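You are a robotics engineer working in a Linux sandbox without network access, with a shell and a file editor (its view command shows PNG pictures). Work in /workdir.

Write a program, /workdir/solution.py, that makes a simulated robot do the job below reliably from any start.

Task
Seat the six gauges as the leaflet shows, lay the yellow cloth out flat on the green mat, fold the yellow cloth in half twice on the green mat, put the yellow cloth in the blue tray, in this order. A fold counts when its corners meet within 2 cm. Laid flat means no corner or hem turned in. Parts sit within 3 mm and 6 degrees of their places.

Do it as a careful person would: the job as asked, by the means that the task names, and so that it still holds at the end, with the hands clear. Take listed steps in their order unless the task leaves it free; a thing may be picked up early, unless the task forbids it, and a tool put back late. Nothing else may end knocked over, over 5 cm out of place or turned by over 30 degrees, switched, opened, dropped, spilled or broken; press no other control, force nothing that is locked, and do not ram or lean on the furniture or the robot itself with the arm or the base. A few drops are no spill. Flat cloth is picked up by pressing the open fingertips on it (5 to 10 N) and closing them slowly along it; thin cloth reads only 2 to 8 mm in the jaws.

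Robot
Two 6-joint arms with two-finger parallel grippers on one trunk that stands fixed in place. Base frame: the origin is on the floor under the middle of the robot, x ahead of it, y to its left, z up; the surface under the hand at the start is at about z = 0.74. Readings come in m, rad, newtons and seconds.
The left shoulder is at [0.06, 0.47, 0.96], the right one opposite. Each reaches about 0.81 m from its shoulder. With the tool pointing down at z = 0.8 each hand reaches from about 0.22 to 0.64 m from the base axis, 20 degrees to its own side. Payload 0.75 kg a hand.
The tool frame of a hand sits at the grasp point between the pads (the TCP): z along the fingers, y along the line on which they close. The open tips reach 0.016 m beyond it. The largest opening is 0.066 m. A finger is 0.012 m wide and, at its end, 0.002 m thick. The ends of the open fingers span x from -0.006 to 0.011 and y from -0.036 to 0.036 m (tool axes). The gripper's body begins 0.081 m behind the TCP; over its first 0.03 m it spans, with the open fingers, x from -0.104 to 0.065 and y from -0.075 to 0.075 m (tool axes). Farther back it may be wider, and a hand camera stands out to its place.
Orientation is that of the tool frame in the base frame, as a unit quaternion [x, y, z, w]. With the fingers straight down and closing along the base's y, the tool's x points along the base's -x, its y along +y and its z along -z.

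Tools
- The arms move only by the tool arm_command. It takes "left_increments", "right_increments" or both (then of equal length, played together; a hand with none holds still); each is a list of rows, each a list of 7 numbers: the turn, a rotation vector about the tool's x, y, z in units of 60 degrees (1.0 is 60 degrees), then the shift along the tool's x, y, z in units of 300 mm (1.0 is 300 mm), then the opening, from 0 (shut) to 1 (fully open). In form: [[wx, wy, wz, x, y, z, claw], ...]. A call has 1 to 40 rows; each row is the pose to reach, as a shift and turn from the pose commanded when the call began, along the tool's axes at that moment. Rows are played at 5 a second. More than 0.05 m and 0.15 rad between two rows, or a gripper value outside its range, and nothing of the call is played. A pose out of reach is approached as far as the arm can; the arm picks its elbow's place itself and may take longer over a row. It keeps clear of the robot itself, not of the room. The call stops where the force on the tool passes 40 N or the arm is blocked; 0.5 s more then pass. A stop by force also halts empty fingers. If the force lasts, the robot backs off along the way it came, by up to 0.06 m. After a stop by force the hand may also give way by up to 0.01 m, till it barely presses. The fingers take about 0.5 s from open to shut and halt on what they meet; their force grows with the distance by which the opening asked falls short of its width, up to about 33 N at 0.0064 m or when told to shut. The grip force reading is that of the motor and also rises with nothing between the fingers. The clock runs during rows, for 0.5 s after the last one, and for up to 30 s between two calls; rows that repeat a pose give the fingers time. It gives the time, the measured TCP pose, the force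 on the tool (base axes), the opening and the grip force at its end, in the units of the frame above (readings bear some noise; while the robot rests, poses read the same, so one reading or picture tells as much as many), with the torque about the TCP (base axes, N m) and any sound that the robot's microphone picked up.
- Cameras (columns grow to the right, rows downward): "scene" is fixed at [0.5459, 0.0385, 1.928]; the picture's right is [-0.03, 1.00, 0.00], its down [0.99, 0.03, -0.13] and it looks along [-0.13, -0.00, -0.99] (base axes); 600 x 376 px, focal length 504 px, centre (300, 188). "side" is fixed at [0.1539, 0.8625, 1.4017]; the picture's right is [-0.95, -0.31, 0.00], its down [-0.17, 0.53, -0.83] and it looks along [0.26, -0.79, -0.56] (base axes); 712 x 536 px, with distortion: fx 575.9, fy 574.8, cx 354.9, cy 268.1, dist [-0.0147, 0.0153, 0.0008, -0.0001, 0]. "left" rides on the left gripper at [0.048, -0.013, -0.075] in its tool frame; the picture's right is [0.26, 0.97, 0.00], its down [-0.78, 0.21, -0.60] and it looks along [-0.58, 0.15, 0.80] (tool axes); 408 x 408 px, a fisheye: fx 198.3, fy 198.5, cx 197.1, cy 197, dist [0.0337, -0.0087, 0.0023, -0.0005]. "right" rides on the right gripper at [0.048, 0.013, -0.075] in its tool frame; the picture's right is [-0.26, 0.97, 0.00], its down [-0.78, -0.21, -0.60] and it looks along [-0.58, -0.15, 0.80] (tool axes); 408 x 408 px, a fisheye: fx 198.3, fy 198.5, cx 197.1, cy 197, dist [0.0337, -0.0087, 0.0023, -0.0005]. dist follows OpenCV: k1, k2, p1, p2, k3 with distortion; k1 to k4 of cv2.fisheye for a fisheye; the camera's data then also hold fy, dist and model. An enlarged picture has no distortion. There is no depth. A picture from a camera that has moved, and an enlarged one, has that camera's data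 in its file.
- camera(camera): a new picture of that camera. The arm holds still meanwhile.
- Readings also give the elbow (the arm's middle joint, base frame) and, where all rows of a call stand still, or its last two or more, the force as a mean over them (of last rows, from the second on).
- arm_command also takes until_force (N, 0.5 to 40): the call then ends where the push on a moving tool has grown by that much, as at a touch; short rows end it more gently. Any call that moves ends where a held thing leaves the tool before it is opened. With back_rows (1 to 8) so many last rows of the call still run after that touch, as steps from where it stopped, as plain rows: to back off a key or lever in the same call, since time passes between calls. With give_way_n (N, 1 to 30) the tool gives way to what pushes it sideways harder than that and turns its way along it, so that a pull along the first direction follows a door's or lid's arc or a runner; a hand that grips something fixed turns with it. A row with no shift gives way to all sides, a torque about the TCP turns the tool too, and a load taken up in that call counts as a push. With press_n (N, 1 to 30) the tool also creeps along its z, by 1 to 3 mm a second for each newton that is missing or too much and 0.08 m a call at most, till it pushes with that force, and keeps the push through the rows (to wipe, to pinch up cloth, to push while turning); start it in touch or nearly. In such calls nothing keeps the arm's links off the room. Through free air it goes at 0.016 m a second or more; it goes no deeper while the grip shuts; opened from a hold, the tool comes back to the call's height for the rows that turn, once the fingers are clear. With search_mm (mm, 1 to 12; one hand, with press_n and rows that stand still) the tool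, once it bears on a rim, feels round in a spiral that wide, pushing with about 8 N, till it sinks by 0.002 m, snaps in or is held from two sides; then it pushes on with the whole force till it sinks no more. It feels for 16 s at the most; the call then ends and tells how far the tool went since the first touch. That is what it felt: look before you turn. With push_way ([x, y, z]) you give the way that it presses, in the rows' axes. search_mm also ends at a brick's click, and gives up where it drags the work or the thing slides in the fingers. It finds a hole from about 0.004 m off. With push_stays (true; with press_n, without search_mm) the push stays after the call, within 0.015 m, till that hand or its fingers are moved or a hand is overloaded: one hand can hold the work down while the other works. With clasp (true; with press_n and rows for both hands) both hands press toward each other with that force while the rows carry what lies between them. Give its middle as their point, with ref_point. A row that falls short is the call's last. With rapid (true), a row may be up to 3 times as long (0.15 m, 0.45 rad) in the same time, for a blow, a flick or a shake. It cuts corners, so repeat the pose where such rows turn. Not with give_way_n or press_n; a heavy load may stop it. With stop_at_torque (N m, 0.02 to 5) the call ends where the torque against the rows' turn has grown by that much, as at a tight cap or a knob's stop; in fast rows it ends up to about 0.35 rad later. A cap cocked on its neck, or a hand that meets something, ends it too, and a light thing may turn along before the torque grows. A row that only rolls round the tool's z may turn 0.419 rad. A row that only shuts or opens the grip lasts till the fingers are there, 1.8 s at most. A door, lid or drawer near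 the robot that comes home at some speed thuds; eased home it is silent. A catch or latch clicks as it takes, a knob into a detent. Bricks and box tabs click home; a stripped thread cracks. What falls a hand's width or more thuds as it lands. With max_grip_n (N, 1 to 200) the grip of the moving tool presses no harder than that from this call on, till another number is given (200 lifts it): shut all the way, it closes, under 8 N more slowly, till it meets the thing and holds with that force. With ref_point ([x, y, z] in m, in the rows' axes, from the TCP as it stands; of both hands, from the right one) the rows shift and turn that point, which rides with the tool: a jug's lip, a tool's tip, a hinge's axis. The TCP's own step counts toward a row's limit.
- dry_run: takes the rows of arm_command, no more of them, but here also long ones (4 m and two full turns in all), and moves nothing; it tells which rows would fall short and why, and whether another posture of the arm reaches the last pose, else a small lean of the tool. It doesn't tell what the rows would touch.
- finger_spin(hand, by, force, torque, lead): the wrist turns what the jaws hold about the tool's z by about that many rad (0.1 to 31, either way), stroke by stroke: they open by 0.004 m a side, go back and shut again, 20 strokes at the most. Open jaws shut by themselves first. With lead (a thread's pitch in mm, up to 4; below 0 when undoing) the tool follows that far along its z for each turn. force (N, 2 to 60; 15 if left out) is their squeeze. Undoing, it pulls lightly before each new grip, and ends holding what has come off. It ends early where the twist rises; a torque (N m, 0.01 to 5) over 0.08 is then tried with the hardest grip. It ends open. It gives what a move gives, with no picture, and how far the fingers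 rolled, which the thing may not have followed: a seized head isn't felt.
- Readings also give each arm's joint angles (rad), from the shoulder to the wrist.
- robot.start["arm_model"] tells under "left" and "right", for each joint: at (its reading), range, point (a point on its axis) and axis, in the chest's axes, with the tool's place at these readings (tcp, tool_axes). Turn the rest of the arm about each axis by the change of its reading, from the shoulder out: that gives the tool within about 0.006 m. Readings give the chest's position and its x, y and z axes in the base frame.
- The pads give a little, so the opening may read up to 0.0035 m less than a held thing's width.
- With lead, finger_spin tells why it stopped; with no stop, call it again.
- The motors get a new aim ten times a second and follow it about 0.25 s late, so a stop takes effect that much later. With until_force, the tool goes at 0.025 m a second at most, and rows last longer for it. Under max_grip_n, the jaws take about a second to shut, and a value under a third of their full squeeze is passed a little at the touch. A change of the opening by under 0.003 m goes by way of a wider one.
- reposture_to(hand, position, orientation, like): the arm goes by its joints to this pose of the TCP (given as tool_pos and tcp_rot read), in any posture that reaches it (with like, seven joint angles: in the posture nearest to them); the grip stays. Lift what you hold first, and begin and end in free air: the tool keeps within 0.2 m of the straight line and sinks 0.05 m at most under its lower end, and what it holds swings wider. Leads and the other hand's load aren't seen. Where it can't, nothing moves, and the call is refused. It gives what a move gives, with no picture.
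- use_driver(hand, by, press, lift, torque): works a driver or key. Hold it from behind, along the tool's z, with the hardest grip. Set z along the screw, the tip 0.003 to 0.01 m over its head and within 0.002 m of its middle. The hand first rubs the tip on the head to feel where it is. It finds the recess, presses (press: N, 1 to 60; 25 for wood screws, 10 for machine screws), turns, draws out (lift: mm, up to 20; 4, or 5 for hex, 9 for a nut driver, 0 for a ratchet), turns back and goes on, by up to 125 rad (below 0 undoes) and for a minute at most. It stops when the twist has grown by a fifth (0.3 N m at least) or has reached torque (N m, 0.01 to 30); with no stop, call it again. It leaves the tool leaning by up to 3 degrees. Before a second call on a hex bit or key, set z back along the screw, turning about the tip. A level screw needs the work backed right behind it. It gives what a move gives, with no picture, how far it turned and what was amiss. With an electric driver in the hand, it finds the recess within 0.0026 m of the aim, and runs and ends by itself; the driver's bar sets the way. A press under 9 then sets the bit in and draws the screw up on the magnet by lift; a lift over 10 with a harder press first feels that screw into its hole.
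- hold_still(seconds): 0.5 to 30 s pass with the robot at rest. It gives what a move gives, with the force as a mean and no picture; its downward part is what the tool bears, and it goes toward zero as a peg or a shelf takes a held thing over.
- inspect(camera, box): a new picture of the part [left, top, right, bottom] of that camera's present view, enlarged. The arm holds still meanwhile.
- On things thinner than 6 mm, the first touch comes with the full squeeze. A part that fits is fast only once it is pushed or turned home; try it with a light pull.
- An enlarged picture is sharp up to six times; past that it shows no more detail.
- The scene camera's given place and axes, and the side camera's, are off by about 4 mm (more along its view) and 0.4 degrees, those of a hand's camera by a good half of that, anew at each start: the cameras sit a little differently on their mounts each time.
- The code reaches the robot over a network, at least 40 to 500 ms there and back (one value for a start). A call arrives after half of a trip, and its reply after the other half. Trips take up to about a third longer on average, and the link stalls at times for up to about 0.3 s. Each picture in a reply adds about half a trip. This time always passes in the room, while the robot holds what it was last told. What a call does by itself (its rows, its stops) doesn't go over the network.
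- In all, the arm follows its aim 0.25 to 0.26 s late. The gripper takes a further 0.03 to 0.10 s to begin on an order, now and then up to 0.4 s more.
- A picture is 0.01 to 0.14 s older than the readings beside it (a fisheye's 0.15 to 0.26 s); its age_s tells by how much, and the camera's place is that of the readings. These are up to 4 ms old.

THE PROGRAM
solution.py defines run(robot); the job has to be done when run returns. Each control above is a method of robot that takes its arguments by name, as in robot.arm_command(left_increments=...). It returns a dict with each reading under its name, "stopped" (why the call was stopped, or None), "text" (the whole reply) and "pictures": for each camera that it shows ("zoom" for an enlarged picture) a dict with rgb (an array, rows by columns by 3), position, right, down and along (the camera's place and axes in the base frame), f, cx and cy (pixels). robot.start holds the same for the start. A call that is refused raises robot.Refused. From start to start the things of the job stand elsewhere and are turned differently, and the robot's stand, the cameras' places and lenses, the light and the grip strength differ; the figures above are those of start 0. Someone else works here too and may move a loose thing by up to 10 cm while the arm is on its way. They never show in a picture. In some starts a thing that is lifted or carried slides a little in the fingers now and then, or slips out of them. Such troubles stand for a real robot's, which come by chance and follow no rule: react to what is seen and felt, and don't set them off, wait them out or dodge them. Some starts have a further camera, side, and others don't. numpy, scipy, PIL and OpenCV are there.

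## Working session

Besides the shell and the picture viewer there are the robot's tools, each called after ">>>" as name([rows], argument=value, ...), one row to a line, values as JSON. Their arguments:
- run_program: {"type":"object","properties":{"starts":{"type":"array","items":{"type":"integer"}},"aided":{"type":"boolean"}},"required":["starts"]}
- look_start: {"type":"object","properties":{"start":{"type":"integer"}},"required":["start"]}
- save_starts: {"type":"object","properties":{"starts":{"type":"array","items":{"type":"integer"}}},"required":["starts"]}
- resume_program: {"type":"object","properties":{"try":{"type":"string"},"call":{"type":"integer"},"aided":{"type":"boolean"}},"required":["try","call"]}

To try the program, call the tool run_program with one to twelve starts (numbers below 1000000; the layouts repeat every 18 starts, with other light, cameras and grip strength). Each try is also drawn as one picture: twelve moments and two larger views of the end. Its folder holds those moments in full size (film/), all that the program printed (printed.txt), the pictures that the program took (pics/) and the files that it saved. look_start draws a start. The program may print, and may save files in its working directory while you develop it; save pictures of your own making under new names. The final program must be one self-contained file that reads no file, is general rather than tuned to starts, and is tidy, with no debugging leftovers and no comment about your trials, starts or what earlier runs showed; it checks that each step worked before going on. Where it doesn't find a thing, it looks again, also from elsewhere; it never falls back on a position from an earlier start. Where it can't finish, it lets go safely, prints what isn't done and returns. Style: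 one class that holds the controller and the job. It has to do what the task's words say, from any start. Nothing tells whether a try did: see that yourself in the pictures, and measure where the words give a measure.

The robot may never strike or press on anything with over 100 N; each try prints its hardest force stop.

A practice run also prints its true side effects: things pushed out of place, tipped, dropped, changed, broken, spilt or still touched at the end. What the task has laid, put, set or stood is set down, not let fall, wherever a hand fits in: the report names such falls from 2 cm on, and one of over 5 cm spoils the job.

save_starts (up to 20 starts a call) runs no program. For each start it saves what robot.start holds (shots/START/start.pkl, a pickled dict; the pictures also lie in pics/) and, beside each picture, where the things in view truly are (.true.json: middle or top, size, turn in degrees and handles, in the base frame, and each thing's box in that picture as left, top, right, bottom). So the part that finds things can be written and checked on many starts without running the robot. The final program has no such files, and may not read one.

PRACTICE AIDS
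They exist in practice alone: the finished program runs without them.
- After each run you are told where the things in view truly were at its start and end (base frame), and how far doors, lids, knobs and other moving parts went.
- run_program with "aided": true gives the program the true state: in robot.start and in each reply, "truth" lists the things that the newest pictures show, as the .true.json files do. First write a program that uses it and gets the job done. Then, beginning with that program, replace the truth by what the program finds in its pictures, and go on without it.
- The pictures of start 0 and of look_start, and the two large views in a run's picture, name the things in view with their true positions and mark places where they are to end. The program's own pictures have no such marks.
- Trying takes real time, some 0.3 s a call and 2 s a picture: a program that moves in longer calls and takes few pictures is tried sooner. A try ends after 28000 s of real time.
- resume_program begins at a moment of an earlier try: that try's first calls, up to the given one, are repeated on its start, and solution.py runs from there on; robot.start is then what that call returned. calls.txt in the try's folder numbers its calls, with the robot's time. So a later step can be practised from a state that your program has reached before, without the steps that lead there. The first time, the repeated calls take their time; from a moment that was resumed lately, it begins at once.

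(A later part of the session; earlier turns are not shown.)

```bash
cd /workdir && cat src/p2_see.py src/p3_room.py
```

```text
    # ---------------------------------------------------------------- cameras

    def wrap_picture(self, raw, camera):
        """A picture with its colours balanced and its camera's data in one place."""
        axes = turn(turn_of(np.array([raw["right"], raw["down"], raw["along"]])))
        rgb = np.clip(raw["rgb"] * self.gain.get(camera, 1.0), 0, 255).astype(np.uint8)
        return {"rgb": rgb, "place": np.array(raw["position"], float), "axes": axes,
                "f": np.array([raw["f"], raw.get("fy", raw["f"])]), "centre": np.array([raw["cx"], raw["cy"]]) - 0.5,
                "fisheye": np.array(raw["dist"]) if raw.get("model") == "fisheye" else None}

    @staticmethod
    def project(picture, points):
        local = (np.asarray(points) - picture["place"]) @ picture["axes"].T
        if picture["fisheye"] is None:
            flat = local[..., :2] / np.maximum(local[..., 2:], 1e-3)
        else:
            angle = np.arctan2(length(local[..., :2]), local[..., 2])
            flat = unit(local[..., :2]) * (angle * np.polyval([*picture["fisheye"][::-1], 1], angle ** 2))[..., None]
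        return flat * picture["f"] + picture["centre"]

    @staticmethod
    def rays(picture, pixels):
        """Unit rays through pixels, in the camera's own axes."""
        flat = (np.asarray(pixels, float) - picture["centre"]) / picture["f"]
        if picture["fisheye"] is None:
            return unit(at(flat, 1.0))
        radius = angle = length(flat)
        for _ in range(4):
            angle = radius / np.polyval([*picture["fisheye"][::-1], 1], angle ** 2)
        return at(unit(flat) * np.sin(angle)[..., None], np.cos(angle))

    def on_plane(self, picture, pixels, z):
        rays = self.rays(picture, pixels) @ picture["axes"]
        return picture["place"] + rays * ((z - picture["place"][2]) / np.minimum(rays[..., 2], -1e-3))[..., None]

    def sample(self, picture, points, image=None):
        """What a picture shows at a grid of points, and which of them it shows."""
        image = picture["rgb"] if image is None else image
        pixels = self.project(picture, points).astype(np.float32)
        seen = ((pixels > 0.5) & (pixels < np.array(image.shape[1::-1]) - 1.5)).all(-1)
        if picture["fisheye"] is not None:
            seen &= length(pixels - picture["centre"]) < 215
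        return cv2.remap(image, pixels, None, cv2.INTER_LINEAR, borderMode=cv2.BORDER_REPLICATE), seen

    @staticmethod
    def plane(corner, shape, z, step=MAP_STEP):
        """A level grid of points: rows run along x, columns along y."""
        return at(np.asarray(corner)[:2] + step * np.moveaxis(np.indices(shape), 0, -1), z)

    def take(self, camera, points=None):
        """A new picture; with points, an enlarged one that shows them. Its pose is the best one known."""
        if points is None:
            picture = self.frames[camera] = self.wrap_picture(self.robot.camera(camera=camera)["pictures"][camera], camera)
        else:
            frame = self.frames[camera]
            if camera in HANDS:
                frame = dict(frame, **self.camera_pose(camera, *self.pose(camera)))
            size = np.array(frame["rgb"].shape[1::-1])
            pixels = self.project(frame, np.reshape(points, (-1, 3)))
            low = np.clip(pixels.min(0), 0, size - 24)
            picture = self.enlarge(camera, low, np.clip(pixels.max(0), low + 24, size))
        if camera in HANDS:
            picture["joints"] = self.picture_joints(camera, picture)
            picture.update(self.camera_pose(camera, *self.true_forward(camera, picture["joints"])[:2]))
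        elif self.scene_pose:
            picture.update(self.scene_pose)
        self.trace_picture(camera, picture)  #dbg
        return picture

    def enlarge(self, camera, low, high):
        reply = self.robot.inspect(camera=camera, box=[*map(float, low), *map(float, high)])
        return self.wrap_picture(reply["pictures"]["zoom"], camera)

    def picture_joints(self, hand, picture):
        """The joint readings that belong to a hand camera's stated pose."""
        axes = picture["axes"].T @ self.mount[hand]["turn"]
        place = picture["place"] - axes @ self.mount[hand]["place"]
        return self.inverse(hand, place, axes, self.read_joints(hand), true=False)

    def camera_pose(self, hand, place, axes):
        mount = self.mount[hand]
        return {"place": place + axes @ (mount["place"] + mount["shift"]), "axes": mount["turn"] @ axes.T}

    def tool_pose(self, hand, picture):
        mount = self.mount[hand]
        axes = picture["axes"].T @ mount["turn"]
        return picture["place"] - axes @ (mount["place"] + mount["shift"]), axes

    # ---------------------------------------------------------------- colours

    @staticmethod
    def tints(rgb, sigma=0.8):
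        """Redness, yellowness and lightness as logarithms, so that shade leaves the first two alone."""
        log = np.log(blur(rgb, sigma).astype(np.float32) + 6)
        return log[..., 0] - log[..., 1], log[..., 1] - log[..., 2], log[..., 1]

    def is_mat(self, rgb):
        red, yellow, light = self.tints(rgb)
        return (red < -0.2) & (yellow > 0.04) & (yellow < 0.5) & (light > 3.3)

    def is_wood(self, rgb):
        red, yellow, light = self.tints(rgb)
        return (red > 0.07) & (red < 0.33) & (yellow > 0.14) & (yellow < 0.62) & (light > 4.3)

    def is_bench(self, rgb, margin):
        bare = cv2.morphologyEx((self.is_mat(rgb) | self.is_wood(rgb)).astype(np.uint8), cv2.MORPH_CLOSE, disc(margin + 1))
        return cv2.erode(cv2.morphologyEx(bare, cv2.MORPH_OPEN, disc(margin + 2)), disc(margin))

    def balance(self, camera):
        """Sets a camera's colour gains so that the mat has its known colour."""
        self.gain.pop(camera, None)
        picture = self.take(camera)
        mat = cv2.erode(largest_blob(self.is_mat(picture["rgb"])).astype(np.uint8), disc(3)) > 0
        if mat.sum() < 500:
            raise Trouble(f"the {camera} camera does not show the green mat")
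        self.gain[camera] = MAT_COLOUR / np.median(picture["rgb"][mat], axis=0)
        picture["rgb"] = np.clip(picture["rgb"] * self.gain[camera], 0, 255).astype(np.uint8)
        return picture

    # ---------------------------------------------------------------- the map of the bench

    def mosaic(self, pictures, points):
        image = np.zeros((*points.shape[:2], 3), np.uint8)
        for picture in pictures:
            part, seen = self.sample(picture, points)
            image[seen] = part[seen]
        return image

    def take_tiles(self, low, high):
        """Enlarged overhead pictures that cover a part of the bench at about the map's fineness."""
        frame = self.frames["scene"]
        full = np.array(frame["rgb"].shape[1::-1])
        size = full / min(6.0, (frame["place"][2] - TABLE_Z) / frame["f"][0] / MAP_STEP)
        shape = np.ceil((np.asarray(high) - low) / 0.02).astype(int) + 1
        pixels = self.project(frame, self.plane(low, shape, TABLE_Z, 0.02)).reshape(-1, 2)
        pixels = pixels[((pixels > 0) & (pixels < full)).all(1)]
        tiles = []
        while len(pixels) > 3:
            top = pixels[:, 1].min() - 2
            corner = np.array([pixels[pixels[:, 1] < top + size[1] - 2, 0].min() - 2, top])
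            corner = np.clip(corner, 0, full - size)
            tiles.append(dict(self.enlarge("scene", corner, corner + size), **self.scene_pose))
            pixels = pixels[~((pixels >= corner) & (pixels <= corner + size)).all(1)]
        return tiles

    def find_mat(self, pictures):
        """The mat's middle and turn, and points on its edges with the side that each belongs to."""
        points = self.plane(MAP_ORIGIN, MAP_SHAPE, MAT_Z)
        image = self.mosaic(pictures, points)
        mask = largest_blob(cv2.morphologyEx(self.is_mat(image).astype(np.uint8), cv2.MORPH_OPEN, disc(4)))
        if mask.sum() * MAP_STEP ** 2 < 0.05:
            raise Trouble("the green mat is not in view")
        middle, _, angle = cv2.minAreaRect(outline_of(mask).astype(np.float32))
        middle, angle = MAP_ORIGIN + np.array(middle) * MAP_STEP, wrap(angle, 90)
        colour = blur(image.astype(np.float32), 0.7)
        excess = colour[..., 0] - colour[..., 1]
        offsets, edges = np.arange(-14, 14.1, 0.25) * 1e-3, []
        for side in range(4):
            out, along = way(angle + 90 * side), way(angle + 90 * side + 90)
            for slide in np.linspace(-0.17, 0.17, 35):
                line = middle + slide * along + (MAT_SIZE[side % 2] / 2 + offsets[:, None]) * out
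                values = ndimage.map_coordinates(excess, ((line - MAP_ORIGIN) / MAP_STEP).T, order=1)
                inner, outer = values[:12].mean(), values[-12:].mean()
                if inner < -20 and outer > 15:
                    edges.append((side, line[np.argmax(values > (inner + outer) / 2)]))
        return middle, angle, edges

    def survey(self):
        """Maps the bench; the mat's known size corrects the overhead camera's pose."""
        self.park(*HANDS)
        frame = self.balance("scene")
        self.scene_pose = {"place": frame["place"], "axes": frame["axes"]}
        middle = self.find_mat([frame])[0]
        tiles = self.take_tiles(middle + [-0.23, -0.52], middle + [0.21, 0.62])
        middle, angle, edges = self.find_mat([frame] + tiles)
        sides = np.array([side for side, _ in edges])
        pixels = self.project(frame, at([point for _, point in edges], MAT_Z))

        def posed(change):
            return {"place": frame["place"] + change[:3], "axes": frame["axes"] @ turn(change[3:6])}

        def misses(change):
            points = self.on_plane(dict(frame, **posed(change)), pixels, MAT_Z)[:, :2] - middle - change[6:8]
            gaps = (points * way(angle + change[8] + 90 * sides).T).sum(1) - MAT_SIZE[sides % 2] / 2
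            return np.r_[gaps / 0.001, change[:6] / [0.004, 0.004, 0.012, 0.007, 0.007, 0.007]]

        change = optimize.least_squares(misses, np.zeros(9), loss="soft_l1", x_scale=0.01).x
        self.scene_pose = posed(change)
        self.mat, self.mat_yaw = middle + change[6:8], angle + change[8]
        self.log("survey", change, self.mat, self.mat_yaw, len(tiles))  #dbg
        for picture in [frame] + tiles:
            picture.update(self.scene_pose)
        grid = self.plane(MAP_ORIGIN, MAP_SHAPE, TABLE_Z)
        self.mat_mask = self.on_mat(grid).astype(np.uint8)
        grid[..., 2] += (MAT_Z - TABLE_Z) * cv2.dilate(self.mat_mask, disc(3))
        self.tiles = [frame] + tiles
        image = self.mosaic(self.tiles, grid)
        image = np.dstack([image, 255 * self.is_bench(image, 3)]).astype(np.uint8)
        self.map = [image, blur(image, 1.5), blur(image, 4)]

    def on_mat(self, points, margin=0.0):
        local = (np.asarray(points)[..., :2] - self.mat) @ np.array([way(self.mat_yaw), way(self.mat_yaw + 90)]).T
        return (np.abs(local) < MAT_SIZE / 2 - margin).all(-1)

    def ground(self, point):
        return MAT_Z if self.on_mat(point) else TABLE_Z

    # ---------------------------------------------------------------- where a hand truly is

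    def map_view(self, place, axes, rays, pixel_angle):
        """The map as a camera would see it, which pixels show bare bench, and their distances."""
        world = rays @ axes.astype(np.float32)
        sink = np.minimum(world[..., 2], -0.02)

        def hit(z):
            distance = ((z - place[2]) / sink).astype(np.float32)
            cell = (place[:2] - MAP_ORIGIN).astype(np.float32) + distance[..., None] * world[..., :2]
            return distance, np.ascontiguousarray(cell[..., ::-1] / np.float32(MAP_STEP))

        (near, near_cell), (far, far_cell) = hit(MAT_Z), hit(TABLE_Z)
        raised = (cv2.remap(self.mat_mask, near_cell, None, cv2.INTER_NEAREST)
                  | cv2.remap(self.mat_mask, far_cell, None, cv2.INTER_NEAREST)) > 0
        distance, cell = np.where(raised, near, far), np.where(raised[..., None], near_cell, far_cell)
        footprint = distance * pixel_angle / np.sqrt(-sink) / MAP_STEP
        image = cv2.remap(self.map[0], cell, None, cv2.INTER_LINEAR)
        for least, level in zip((2.5, 7), self.map[1:]):
            image = np.where((footprint > least)[..., None], cv2.remap(level, cell, None, cv2.INTER_LINEAR), image)
        return image[..., :3], (image[..., 3] > 200) & (sink < -0.15), distance

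    @staticmethod
    def texture(rgb, mask, fine, coarse):
        """Band-passed lightness and redness of a picture's masked part, with even contrast."""
        log = np.log(rgb.astype(np.float32) + 8)
        layers = np.dstack([log[..., 0] + log[..., 1], 2 * (log[..., 0] - log[..., 1])]) * mask[..., None]
        weights = [blur(mask, sigma)[..., None] + 1e-4 for sigma in (fine, coarse)]
        layers = blur(layers, fine) / weights[0] - blur(layers, coarse) / weights[1]
        return layers / np.sqrt(blur((layers ** 2).sum(-1) * mask, coarse)[..., None] / weights[1] + 0.03 ** 2)

    def match_map(self, picture, rough):
        """Aligns a hand camera's picture with the map: its pose, the likeness and the pose's covariance."""
        place, axes = picture["place"], picture["axes"]
        bench = 255 * self.is_bench(picture["rgb"], 2)
        prior = np.diag(1 / np.repeat([0.02, 0.08] if rough else [0.003, 0.012], 3) ** 2)
        levels = [(4, 3, 12, 6), (4, 1.2, 5, 5)] * rough + [(2, 1.5, 6, 2), (2, 1, 4, 3), (1, 1, 4, 3)]
        for step, fine, coarse, rounds in levels:
            size = (picture["rgb"].shape[1] // step, picture["rgb"].shape[0] // step)
            pixels = np.moveaxis(np.indices(size[::-1]), 0, -1)[..., ::-1] * step + (step - 1) / 2
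            rays = self.rays(picture, pixels).astype(np.float32)
            image = cv2.resize(picture["rgb"], size, interpolation=cv2.INTER_AREA)
            bare = cv2.resize(bench, size, interpolation=cv2.INTER_AREA) > 200
            slopes = [slope / (slope ** 2).sum(-1, keepdims=True) for slope in np.gradient(rays, axis=(0, 1))]
            for _ in range(rounds):
                view, known, distance = self.map_view(place, axes, rays, step / picture["f"][0])
                mask = (known & bare).astype(np.float32)
                seen, mapped = self.texture(image, mask, fine, coarse), self.texture(view, mask, fine, coarse)
                used = cv2.erode(mask, disc(1)) > 0
                if used.sum() * step ** 2 < 3000:
                    return picture["place"], picture["axes"], 0.0, None
                edges = np.gradient((seen + mapped) / 2, axis=(0, 1))
                pull = sum(edge[used][..., None] * slope[used][:, None] for edge, slope in zip(edges, slopes))
                effect = np.concatenate([pull / distance[used][:, None, None], np.cross(rays[used][:, None], pull)], -1)
                effect, miss = effect.reshape(-1, 6), (seen - mapped)[used].ravel()
                both, one, other = (blur((a * b).sum(-1) * mask, coarse)[used]
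                                    for a, b in ((seen, mapped), (seen, seen), (mapped, mapped)))
                trust = 0.1 + np.clip(both / np.sqrt(one * other + 1e-6), 0, 1) ** 2 if step < 4 else 1 + 0 * both
                weighted = effect.T * (np.repeat(trust, 2) / (1 + miss ** 2) / (30 * fine ** 2))
                information = weighted @ effect + prior
                drift = np.r_[axes @ (place - picture["place"]), turn_of(picture["axes"] @ axes.T)]
                change = np.linalg.solve(information, weighted @ miss - prior @ drift)
                place, axes = place + change[:3] @ axes, turn(-change[3:]) @ axes
        likeness = (seen * mapped)[used].sum() / np.sqrt((seen ** 2)[used].sum() * (mapped ** 2)[used].sum())
        return place, axes, likeness, np.linalg.inv(information)

    def locate(self, hand, picture=None, rough=False):
        """A hand camera's picture with its measured pose; the measurement also calibrates the arm."""
        picture = picture or self.take(hand)
        place, axes, likeness, covariance = self.match_map(picture, rough)
        picture["located"] = bool(likeness > (0.5 if rough else 0.3))
        self.log("locate", hand, round(likeness, 2), (place - picture["place"]) * 1e3, np.degrees(turn_of(axes.T @ picture["axes"])))  #dbg
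        if picture["located"]:
            picture.update(place=place, axes=axes)
            tool = self.tool_pose(hand, picture)
            carry = np.kron(np.eye(2), axes.T)
            carry[:3, 3:] = np.cross(axes, tool[0] - place).T
            noise = carry @ covariance @ carry.T + np.diag(np.repeat([0.0006, 0.002], 3) ** 2)
            for _ in range(1 + rough):
                self.learn_pose(hand, picture["joints"], *tool, noise * (1 + rough))
        return picture

    def find_fingertips(self, hand, picture):
        """Corrects the hand camera's place on the gripper by where it sees the open fingers' tips."""
        place, axes = self.tool_pose(hand, picture)
        tips = np.array([[TIP_CORNER, side * self.opening(hand) / 2, TIP_LENGTH - 0.001] for side in (-1, 1)])
        light = picture["rgb"].max(-1).astype(np.float32)
        found = []
        for tip in tips:
            guess, ahead = self.project(picture, place + (tip + [[0, 0, 0], [0.005, -0.1 * tip[1], 0]]) @ axes.T)
            pixels = guess + np.moveaxis(np.indices((145, 145)), 0, -1) * 0.25 - 18
            values = cv2.remap(light, pixels.astype(np.float32), None, cv2.INTER_CUBIC)
            dark, bright = np.percentile(values, [8, 70])
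            if bright < dark + 40:
                return
            finger = pixels[largest_blob(values < (dark + bright) / 2)]
            found.append(finger[np.argmax(finger @ unit(ahead - guess))])

        def misses(shift):
            moved = dict(picture, place=place + axes @ (self.mount[hand]["place"] + shift))
            return np.r_[(self.project(moved, place + tips @ axes.T) - found).ravel(), shift / 0.004]

        fit = optimize.least_squares(misses, np.zeros(3), x_scale=0.001)
        self.log("tips", hand, fit.x * 1e3, fit.fun)  #dbg
        if np.abs(fit.fun[:4]).max() < 2.5 and length(fit.x) < 0.012:
            self.mount[hand]["shift"] = fit.x

    def calibrate(self):
        """Looks at the bench from several poses with both hands to learn their errors."""
        views = [(-0.1, 0.14, 0.99, 0, 0), (-0.12, 0.3, 0.93, 25, 0), (0.04, 0.25, 0.94, -10, 25), (-0.1, 0.17, 0.92, -25, 15)]
        located = dict.fromkeys(HANDS, 0)
        for x, y, z, yaw, pitch in views:
            routes = {}
            for hand in HANDS:
                place = at(self.mat + [x, y * SIDE[hand]], z)
                axes = self.easy_axes(hand, place, self.bearing(hand, place) + yaw * SIDE[hand], pitch)
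                routes[hand] = {"to": place, "axes": axes, "claw": 1.0}
            self.move(pace=0.045, rest=2, **routes)
            for hand in HANDS:
                picture = None
                if hand not in self.gain:
                    picture = self.balance(hand)
                    self.find_fingertips(hand, picture)
                located[hand] += self.locate(hand, picture, rough=located[hand] < 3)["located"]
        if min(located.values()) < 2:
            raise Trouble("the hands cannot find their place over the bench")

    # ---------------------------------------------------------------- keeping clear

    @staticmethod
    def gripper_shape(opening):
        """Points on the gripper's outside, in tool axes."""
        def block(x, y, z, counts):
            return list(itertools.product(*(np.linspace(*span, count) for span, count in zip((x, y, z), counts))))

        points = (block((-0.035, 0.035), (-0.075, 0.075), (-0.072, -0.105), (5, 9, 2))
                  + block((0.03, 0.062), (-0.025, 0.025), (-0.066, -0.09), (3, 4, 2))
                  + block((-0.11, -0.03), (-0.025, 0.025), (-0.095, -0.14), (5, 3, 2))
                  + block((-0.035, 0.035), (-0.035, 0.035), (-0.12, -0.22), (3, 3, 4)))
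        for z in np.linspace(TIP_LENGTH, -0.065, 9):
            flare = min(1.0, (TIP_LENGTH - z) / 0.061)
            for side in (-1, 1):
                points += block((-0.005 - 0.018 * flare, 0.009 + 0.018 * flare),
                                (side * opening / 2, side * (opening / 2 + 0.003 + 0.027 * flare)), (z, z), (4, 3, 1))
        return np.array(points)

    def clearance(self, place, axes, opening, posts):
        """The least gap between the gripper and upright posts, each given as (x, y, radius, top)."""
        points, posts = place + self.gripper_shape(opening) @ axes.T, np.reshape(posts, (-1, 4))
        posts = posts[length(posts[:, :2] - place[:2]) < 0.25]
        points = points[points[:, 2] < posts[:, 3].max(initial=0) + 0.03]
        beside = length(points[:, None, :2] - posts[:, :2]) - posts[:, 2]
        above = points[:, 2:] - posts[:, 3]
        return np.where((beside > 0) & (above > 0), np.hypot(beside, above), np.maximum(beside, above)).min(initial=0.03)

    def hand_gap(self, poses):
        """The least gap between the two grippers at these poses."""
        one, other = (place + self.gripper_shape(0.05)[::2] @ axes.T for place, axes in poses)
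        return length(one[:, None] - other).min()

    def leaning(self, hand, place, yaw, least=0):
        """A tool orientation that leans only as far as reach demands and keeps the heading yaw."""
        bearing = self.bearing(hand, place)
        pitch = self.least_pitch(hand, np.asarray(place) + UP * 0.012, bearing, most=100)
        if pitch is None:
            raise Trouble(f"the {hand} hand cannot reach {np.round(place, 2)}")
        roll = np.clip(wrap(yaw - bearing), -120, 120)
        return tool_axes(bearing, max(pitch, least)) @ turn([0, 0, -np.radians(roll)])

    @staticmethod
    def tips_to(point, axes, **more):
        """A waypoint that brings the fingertips, rather than the grasp point, to a point."""
        return {"to": np.asarray(point) - axes @ TIPS, "axes": axes, **more}

    def tips(self, hand):
        place, axes = self.goal[hand]
        return place + axes @ TIPS

    def press_down(self, hand, force, **more):
        push = {"press_n": force, "push_way": (-UP @ self.goal[hand][1]).tolist(), **more}
        self.move(rest=0, options=push, **{hand: {"rows": 5}})

    def lift_off(self, hand, height):
        """Lifts a hand after pressing, which has shifted the motors' aim by an unknown amount."""
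        self.move(pace=0.012, **{hand: {"by": UP * height}})
        place, axes = self.aim[hand]
        self.aim[hand] = place + UP * (self.pose(hand)[0] - self.goal[hand][0]), axes

    def reach_over(self, hand, place, axes, claw):
        """Brings a hand down to a pose from above."""
        now, now_axes = self.goal[hand]
        route = [{"to": at(now, max(now[2], 0.88)), "claw": claw}] if now[2] < 0.88 and length((place - now)[:2]) > 0.05 else []
        if length((place - now)[:2]) > 0.05:
            route.append({"to": at(place, max(place[2], 0.89)), "axes": axes, "claw": claw})
        self.move(**{hand: route + [{"to": place, "axes": axes, "claw": claw}]})

    def let_go(self, *hands):
        self.move(rest=1, **{hand: {"claw": 0.5} for hand in hands})
        self.move(pace=0.02, rest=0, **{hand: {"by": UP * 0.06} for hand in hands})
```

```bash
cd /workdir && cat src/p4_gauges.py
```

```text
#BEGIN CONSTANTS
STAND_TOP = 0.77
PEG_TOP = 0.784
Gauge = namedtuple("Gauge", "name radius height bore seat seat_radius seat_z")
GAUGES = (Gauge("green plug", 0.010, 0.076, 0, (0.030, 0.076), 0.0105, 0.754),
          Gauge("orange plug", 0.012, 0.076, 0, (0.030, 0.028), 0.0125, 0.754),
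          Gauge("blue plug", 0.014, 0.076, 0, (0.030, -0.022), 0.0145, 0.754),
          Gauge("black plug", 0.016, 0.076, 0, (0.030, -0.074), 0.0165, 0.754),
          Gauge("small ring", 0.0215, 0.016, 0.009, (-0.025, 0.048), 0.0086, STAND_TOP),
          Gauge("large ring", 0.0265, 0.020, 0.014, (-0.025, -0.044), 0.0136, STAND_TOP))
PAD = np.array([0.002, 0.0, 0.008])
#END CONSTANTS
    # ---------------------------------------------------------------- seeing the gauges

    @staticmethod
    def edge_field(image):
        """Edges as complex numbers with their direction doubled, about 1 strong along their ridge."""
        down, across = np.gradient(np.log(blur(image.astype(np.float32), 1.0) + 10), axis=(0, 1))
        field = ((down + 1j * across) ** 2).sum(-1)
        return field / (cv2.dilate(np.abs(field).astype(np.float32), disc(3)) + 0.02 ** 2)

    def is_steel(self, rgb):
        red, yellow, light = self.tints(rgb)
        return (red > -0.2) & (red < 0.11) & (yellow < 0.15) & (yellow > -0.3) & (light > 4.3)

    def find_circle(self, pictures, guess, reach, z, radii, steel=None, step=0.0005, avoid=()):
        """The best place near a guess for concentric level circles with, perhaps, a band of steel: place and score."""
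        half = np.ceil((np.ones(2) * reach + max(radii)) / step).astype(int) + 4
        points = self.plane(np.asarray(guess)[:2] - half * step, 2 * half + 1, z, step)
        image = self.mosaic(pictures, points)
        field = self.edge_field(image)
        size = int(max(radii) / step) + 2
        offset = np.arange(-size, size + 1)[:, None] + 1j * np.arange(-size, size + 1)
        rings = sum(np.clip(1 - np.abs(np.abs(offset) - radius / step), 0, 1) for radius in radii)
        kernel = rings / rings.sum() * np.exp(2j * np.angle(offset))
        score = sum(cv2.filter2D(part(field).astype(np.float32), -1, part(kernel)) for part in (np.real, np.imag))
        if steel:
            band = (np.abs(offset) * step > steel[0]) & (np.abs(offset) * step < steel[1])
            score *= cv2.filter2D(self.is_steel(image).astype(np.float32), -1, band / band.sum())
        score[(np.abs(points[..., :2] - guess[:2]) > reach).any(-1)] = 0
        for middle, radius in avoid:
            score[length(points[..., :2] - middle[:2]) < radius] = 0
        row, column = np.clip(np.unravel_index(score.argmax(), score.shape), 1, np.array(score.shape) - 2)
        near = np.s_[row - 1:row + 2, column - 1:column + 2]
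        weight = (score[near] - score[near].min() + 1e-9) ** 2
        return (points[near][..., :2] * weight[..., None]).sum((0, 1)) / weight.sum(), float(score.max())

    def find_gauge(self, pictures, gauge, guess, reach, foot_z, **more):
        """Where a gauge stands, going by its top face: place and score."""
        radii = [gauge.radius, gauge.bore] if gauge.bore else [gauge.radius]
        steel = (max(gauge.bore + 0.002, 0.65 * gauge.radius), gauge.radius - 0.0012)
        return self.find_circle(pictures, guess, reach, foot_z + gauge.height, radii, steel, **more)

    def find_seat(self, pictures, gauge, guess, reach):
        return self.find_circle(pictures, guess, reach, PEG_TOP if gauge.bore else STAND_TOP, [gauge.seat_radius])

    def fit_seats(self, pictures, seats, reach):
        """Fits the stand to its holes and pegs, or to the gauges that sit there: the fit's quality and the seats."""
        layout = np.array([complex(*gauge.seat) for gauge in GAUGES])
        found = [max(self.find_seat(pictures, gauge, seats[gauge], reach),
                     self.find_gauge(pictures, gauge, seats[gauge], reach, gauge.seat_z), key=lambda hit: hit[1])
                 for gauge in GAUGES]
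        marks, scores = np.array([complex(*place) for place, _ in found]), np.array([score for _, score in found])
        weights = scores ** 4 + 1e-9
        for _ in range(6):
            shift = np.average(layout, weights=weights), np.average(marks, weights=weights)
            spin = np.exp(1j * np.angle((weights * np.conj(layout - shift[0]) * (marks - shift[1])).sum()))
            fitted = shift[1] + spin * (layout - shift[0])
            weights = scores ** 2 / (1 + (np.abs(fitted - marks) / 0.001) ** 2) + 1e-9
        self.log("seats", weights.mean(), scores, np.abs(fitted - marks) * 1e3)  #dbg
        return weights.mean(), {gauge: np.array([seat.real, seat.imag]) for gauge, seat in zip(GAUGES, fitted)}

    def find_stand(self, pictures):
        """Finds the brown stand and its six seats."""
        points = self.plane(self.mat + [-0.22, 0.04], (215, 300), STAND_TOP, 0.002)
        red, yellow, light = self.tints(self.mosaic(pictures, points))
        brown = ((red > 0.06) & (red > yellow) & (light < 5.05) & (light > 3.6)).astype(np.uint8)
        brown = largest_blob(cv2.morphologyEx(brown, cv2.MORPH_OPEN, disc(2)))
        if brown.sum() * 0.002 ** 2 < 0.006:
            raise Trouble("the gauge stand is not in view")
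        middle, size, angle = cv2.minAreaRect(points[brown][:, :2].astype(np.float32))
        fits = []
        for yaw in angle + 90 * (size[0] > size[1]) + np.array([0, 180]):
            seats = {gauge: middle + gauge.seat @ np.array([way(yaw), way(yaw + 90)]) for gauge in GAUGES}
            fits.append(self.fit_seats(pictures, self.fit_seats(pictures, seats, 0.012)[1], 0.003))
        quality, seats = max(fits, key=lambda fit: fit[0])
        if quality < 0.15:
            raise Trouble("the holes and pegs of the gauge stand are not in view")
        self.seats = seats

    def fit_held(self, picture, gauge, foot, up):
        """Fits the held gauge's rims to a picture. Its foot and axis, given and returned, are in the tool's axes."""
        place, axes = self.tool_pose("left", picture)
        field = self.edge_field(cv2.resize(picture["rgb"], None, fx=2, fy=2, interpolation=cv2.INTER_CUBIC))
        top = foot + gauge.height * up
        side = unit(np.cross(up, self.mount["left"]["place"] - top))
        front = np.cross(side, up)
        rims = ([(0, gauge.radius, 180), (0, gauge.bore, 180), (gauge.height, gauge.radius, 70)] if gauge.bore else
                [(0, gauge.radius, 180), (0.008, gauge.radius, 60), (0.054, gauge.radius, 110), (gauge.height, gauge.radius, 60)])
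        points = np.array([[radius * way(angle + nudge) @ [front, side] - depth * up for nudge in (0, 1)]
                           for depth, radius, arc in rims for angle in range(-arc, arc, 6)])
        along = np.diff(self.project(picture, place + (top + points) @ axes.T), axis=1)[:, 0] @ [1j, 1]
        points, crossing = points[:, 0], -np.conj(along / np.abs(along)) ** 2

        def score(changes):
            moved = top + changes[:, None, :3] + points + np.cross((changes[:, 3:] @ [side, front])[:, None], points)
            pixels = 2 * self.project(picture, place + moved @ axes.T) + 0.5
            edges = ndimage.map_coordinates(field, [pixels[..., 1], pixels[..., 0]], order=1)
            return (edges * crossing).real.mean(1) - 0.01 * np.log1p((changes / [0.002, 0.001, 0.002, 0.05, 0.03]) ** 2).sum(1)

        change, spans = np.zeros(5), np.array([0.012, 0.002, 0.012, 0.3, 0.15])
        for scale, count in ((1, 49), (0.2, 15), (0.1, 11), (0.04, 11)):
            for pair in ([0, 2], [3, 4], [1, 4], [0, 3], [2, 3])[:2 if scale == 1 else 5]:
                changes = np.tile(change, (count ** 2, 1))
                changes[:, pair] += scale * spans[pair] * list(itertools.product(np.linspace(-1, 1, count), repeat=2))
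                change = changes[score(changes).argmax()]
        up = turn(change[3:] @ [side, front]) @ up
        self.log("held", gauge.name, change[:3] * 1e3, np.degrees(change[3:]), score(change[None])[0])  #dbg
        return top + change[:3] - gauge.height * up, up, score(change[None])[0]

    def look_at_gauges(self, pictures=None):
        """Finds from above the stand, the gauges that stand upright, and the outlines of everything else."""
        low, high = self.mat + [-0.22, 0.04], self.mat + [0.21, 0.64]
        if pictures is None:
            self.park(*HANDS)
            pictures = [self.take("scene")] + self.take_tiles(low, high)
        self.dump("gauges", pictures=pictures, mat=self.mat, truth=self.robot._last.get("truth"))  #dbg
        self.find_stand(pictures)
        self.seated = [gauge for gauge in self.seated
                       if self.find_gauge(pictures, gauge, self.seats[gauge], 0.002, gauge.seat_z)[1] > 0.4]
        self.places = {gauge: at(self.seats[gauge], gauge.seat_z) for gauge in self.seated}
        for least in (0.65, 0.55, 0.45):
            for gauge in [gauge for gauge in GAUGES[::-1] if gauge not in self.places]:
                taken = [(place, other.radius + gauge.radius - 0.003) for other, place in self.places.items()]
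                place, score = self.find_gauge(pictures, gauge, (low + high) / 2, (high - low) / 2, TABLE_Z,
                                               step=MAP_STEP, avoid=taken)
                if score > least:
                    self.places[gauge] = at(place, self.ground(place))
        points = self.plane(low, ((high - low) / 0.002).astype(int), TABLE_Z + 0.01, 0.002)
        things = 1 - self.is_bench(self.mosaic(pictures, points), 0)
        things = cv2.morphologyEx(things, cv2.MORPH_OPEN, disc(2))
        self.outlines = points[things > cv2.erode(things, disc(1))][::2, :2]
        self.log("gauges", {g.name: np.round(p, 4).tolist() for g, p in self.places.items()}, len(self.outlines))  #dbg

    def posts(self, but=None):
        """The things around the stand as upright posts, leaving out one gauge."""
        outlines = self.outlines
        if but in self.places:
            outlines = outlines[length(outlines - self.places[but][:2]) > but.radius + 0.008]
        posts = [(x, y, gauge.radius, z + gauge.height) for gauge, (x, y, z) in self.places.items() if gauge != but]
        return np.array(posts + [(*point, 0.001, STAND_TOP) for point in outlines])

    # ---------------------------------------------------------------- handling the gauges

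    @staticmethod
    def grip_place(gauge, foot, axes):
        """Where the tool is when it holds a gauge whose foot is at this point."""
        return foot + UP * (0.0125 if gauge.bore else gauge.height - 0.004) - axes @ PAD

    def grip_yaw(self, gauge, foot, pitch, posts, play):
        """The best heading for the hand at a gauge with its foot at this point: cost and heading."""
        bearing, best = self.bearing("left", foot), (np.inf, None)
        for swing in sorted(range(-130, 131, 10), key=abs):
            axes = tool_axes(bearing + swing, pitch)
            place = self.grip_place(gauge, foot, axes)
            distance, bend = self.stretch("left", place, axes)
            cost = 0.1 * abs(swing) + 300 * max(0, 0.28 - distance) + 300 * max(0, distance - 0.54)
            if cost < best[0] and 0.2 < distance < 0.57 and 0.4 < bend < 2.0:
                gap = self.clearance(place, axes, min(MAX_OPENING, 2 * gauge.radius + play), posts)
                cost += 3000 * max(0, 0.008 - gap) + 1000 * (gap < 0.002)
                best = min(best, (cost, bearing + swing))
        return best

    def plan_transfer(self, gauge):
        """Orientations of the hand for taking a gauge and for seating it, with the same lean."""
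        if gauge not in self.places:
            raise Trouble(f"the {gauge.name} gauge is not in view")
        posts, plans = self.posts(but=gauge), []
        for pitch in range(14, 43, 4):
            take = self.grip_yaw(gauge, self.places[gauge], pitch, posts, 0.016)
            put = self.grip_yaw(gauge, at(self.seats[gauge], gauge.seat_z), pitch, posts[posts[:, 3] > STAND_TOP], 0.006)
            plans.append((take[0] + put[0] + 0.3 * pitch, pitch, take[1], put[1]))
        cost, pitch, take, put = min(plans)
        self.log("plan", gauge.name, cost, pitch, take, put)  #dbg
        if not np.isfinite(cost):
            raise Trouble(f"the {gauge.name} gauge is out of reach")
        return tool_axes(take, pitch), tool_axes(put, pitch)

    @staticmethod
    def claw_for(gauge, play):
        return min(1.0, (2 * gauge.radius + play) / MAX_OPENING)

    def lower_to(self, grip):
        """Lowers the open left hand to a place, again if it comes to rest beside it."""
        for _ in range(3):
            self.trim("left")
            self.move(pace=0.012, left=[{"to": grip + UP * 0.035}, {"to": grip}])
            miss = self.pose("left")[0] - grip
            if length(miss[:2]) < 0.0025 and abs(miss[2]) < 0.003:
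                return

    def pick_gauge(self, gauge, axes):
        """Grips a gauge that stands upright. Returns its foot and its axis in the tool's axes."""
        foot = self.places[gauge].copy()
        self.reach_over("left", self.grip_place(gauge, foot, axes) + UP * 0.045, axes, self.claw_for(gauge, 0.016))
        picture = self.locate("left")
        place, score = self.find_gauge([picture], gauge, foot[:2], 0.01, foot[2])
        self.log("hover", gauge.name, (place - foot[:2]) * 1e3, score); self.dump("hover", picture=picture, gauge=gauge.name, foot=foot)  #dbg
        if score < 0.42:
            raise Trouble(f"the {gauge.name} gauge is no longer where it stood")
        foot[:2] = place
        self.lower_to(self.grip_place(gauge, foot, axes))
        place, axes = self.pose("left")
        self.move(rest=0, left={"claw": 0, "rows": 2})
        self.log("GRIP", gauge.name, self.opening("left"), (foot - place) @ axes * 1e3)  #dbg
        if abs(self.opening("left") - 2 * gauge.radius + 0.001) > 0.0025:
            raise Trouble(f"the fingers missed the {gauge.name} gauge")
        return (foot - place) @ axes * [1, 0, 1], UP @ axes

    def sight(self, gauge):
        """Looks at the held gauge and at the stand. Returns where the gauge's foot is."""
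        picture = self.locate("left")
        self.dump("sight", picture=picture, gauge=gauge.name, foot=self.held[0], up=self.held[1], seats=self.seats)  #dbg
        *held, score = self.fit_held(picture, gauge, *self.held)
        if score < 0.25:
            raise Trouble(f"the {gauge.name} gauge has shifted in the fingers")
        self.held = held
        quality, seats = self.fit_seats([picture], self.seats, 0.004)
        if quality < 0.09:
            raise Trouble("the gauge stand is no longer where it stood")
        self.seats = seats
        place, axes = self.tool_pose("left", picture)
        self.log("SIGHT", (place + axes @ held[0] - at(self.seats[gauge], PEG_TOP if gauge.bore else STAND_TOP)) * 1e3, np.degrees((axes @ held[1])[:2]), score, quality)  #dbg
        return place + axes @ held[0]

    def foot_to(self, point, axes, lean=np.zeros(3)):
        """A waypoint near these tool axes that stands the held gauge on a point, upright but for a lean."""
        foot, up = self.held
        axes = turn(lean) @ turn(np.cross(axes @ up, UP)) @ axes
        return {"to": point - axes @ foot, "axes": axes}

    def enter_seat(self, gauge, axes):
        """Lands the tilted gauge just beyond its seat and draws it back, so that its low edge catches and centres it."""
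        rim = PEG_TOP if gauge.bore else STAND_TOP
        ahead = unit(at(axes[:, 2], 0))
        across = np.cross(UP, ahead)
        lean = across * np.radians(6 if gauge.bore else -6)
        for _ in range(10):
            land = at(self.seats[gauge], rim) + 0.003 * ahead
            self.move(pace=0.007, left=[self.foot_to(land + shift, axes, lean) for shift in
                                        (0.005 * ahead + 0.006 * across + 0.02 * UP, 0.018 * UP, 0.006 * UP)])
            miss = self.sight(gauge) - at(self.seats[gauge], rim + 0.006) - 0.003 * ahead
            self.log("MISS", miss @ np.array([ahead, across, UP]).T * 1e3)  #dbg
            if abs(miss @ across + 0.0003) < 0.0011 and abs(miss @ ahead) < 0.0025:
                self.move(pace=0.003, left=[{"by": -UP * (0.01 + miss[2])}, {"by": -ahead * (0.0055 + miss @ ahead) - 0.003 * UP}])
                if self.sight(gauge)[2] < rim - 0.002:
                    return
            else:
                self.trim("left", self.held[0], 0.8)
        raise Trouble(f"the {gauge.name} gauge does not enter its seat")

    def release(self, gauge):
        self.held = None
        self.move(rest=0, left={"claw": self.claw_for(gauge, 0.008), "rows": 2})
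        self.move(pace=0.015, left={"by": UP * 0.05})

    def carry(self, point, axes):
        """Carries the held gauge over the others until its foot is at a point."""
        place, now_axes = self.goal["left"]
        rise = max(0.0, 0.845 - (place + now_axes @ self.held[0])[2])
        self.move(pace=0.03, left=[{"by": UP * rise}, self.foot_to(at(point, 0.845), axes), self.foot_to(point, axes)])

    def set_down(self, gauge, foot, axes):
        self.carry(foot + UP * 0.025, axes)
        self.trim("left", self.held[0])
        self.move(pace=0.006, left=self.foot_to(foot - UP * 0.001, axes))
        self.release(gauge)

    def seat_gauge(self, gauge):
        """Takes one gauge to its seat; if that fails while it is held, it goes back to where it stood."""
        take, put = self.plan_transfer(gauge)
        self.held = self.pick_gauge(gauge, take)
        try:
            self.carry(at(self.seats[gauge], (PEG_TOP if gauge.bore else STAND_TOP) + 0.025), put)
            self.sight(gauge)
            self.trim("left", self.held[0])
            self.enter_seat(gauge, put)
        except Trouble:
            if self.opening("left") > gauge.radius:
                self.set_down(gauge, self.places[gauge], take)
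            raise
        seat = at(self.seats[gauge], gauge.seat_z)
        self.move(pace=0.004, left=[self.foot_to(seat + UP * depth, put) for depth in (0.009, -0.002)])
        self.release(gauge)
        picture = self.locate("left")
        place, score = self.find_gauge([picture], gauge, seat[:2], 0.004, gauge.seat_z)
        self.log("check", gauge.name, (place - seat[:2]) * 1e3, score); self.dump("after", picture=picture, gauge=gauge.name, seats=self.seats)  #dbg
        if score < 0.45 or length(place - seat[:2]) > 0.003:
            raise Trouble(f"the {gauge.name} gauge does not sit in its place")
        self.seated.append(gauge)
        self.places[gauge] = seat

    def seat_gauges(self):
        """Seats the plugs and then the rings, as the leaflet shows, and checks them from above."""
        self.look_at_gauges(self.tiles)
        self.park("right")
        for _ in range(8):
            try:
                for gauge in GAUGES:
                    if gauge not in self.seated:
                        self.save_state(f"g{self.robot._n}")  #dbg
                        self.seat_gauge(gauge)
            except Trouble as trouble:
                print("Trying again:", trouble)
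                self.log("TROUBLE", trouble)  #dbg
                self.held = None
                self.move(rest=0, left={"claw": max(self.claw["left"], min(1.0, (self.opening("left") + 0.008) / MAX_OPENING))})
            self.look_at_gauges()
            if len(self.seated) == len(GAUGES):
                return
        raise Trouble("not all gauges could be seated")
```

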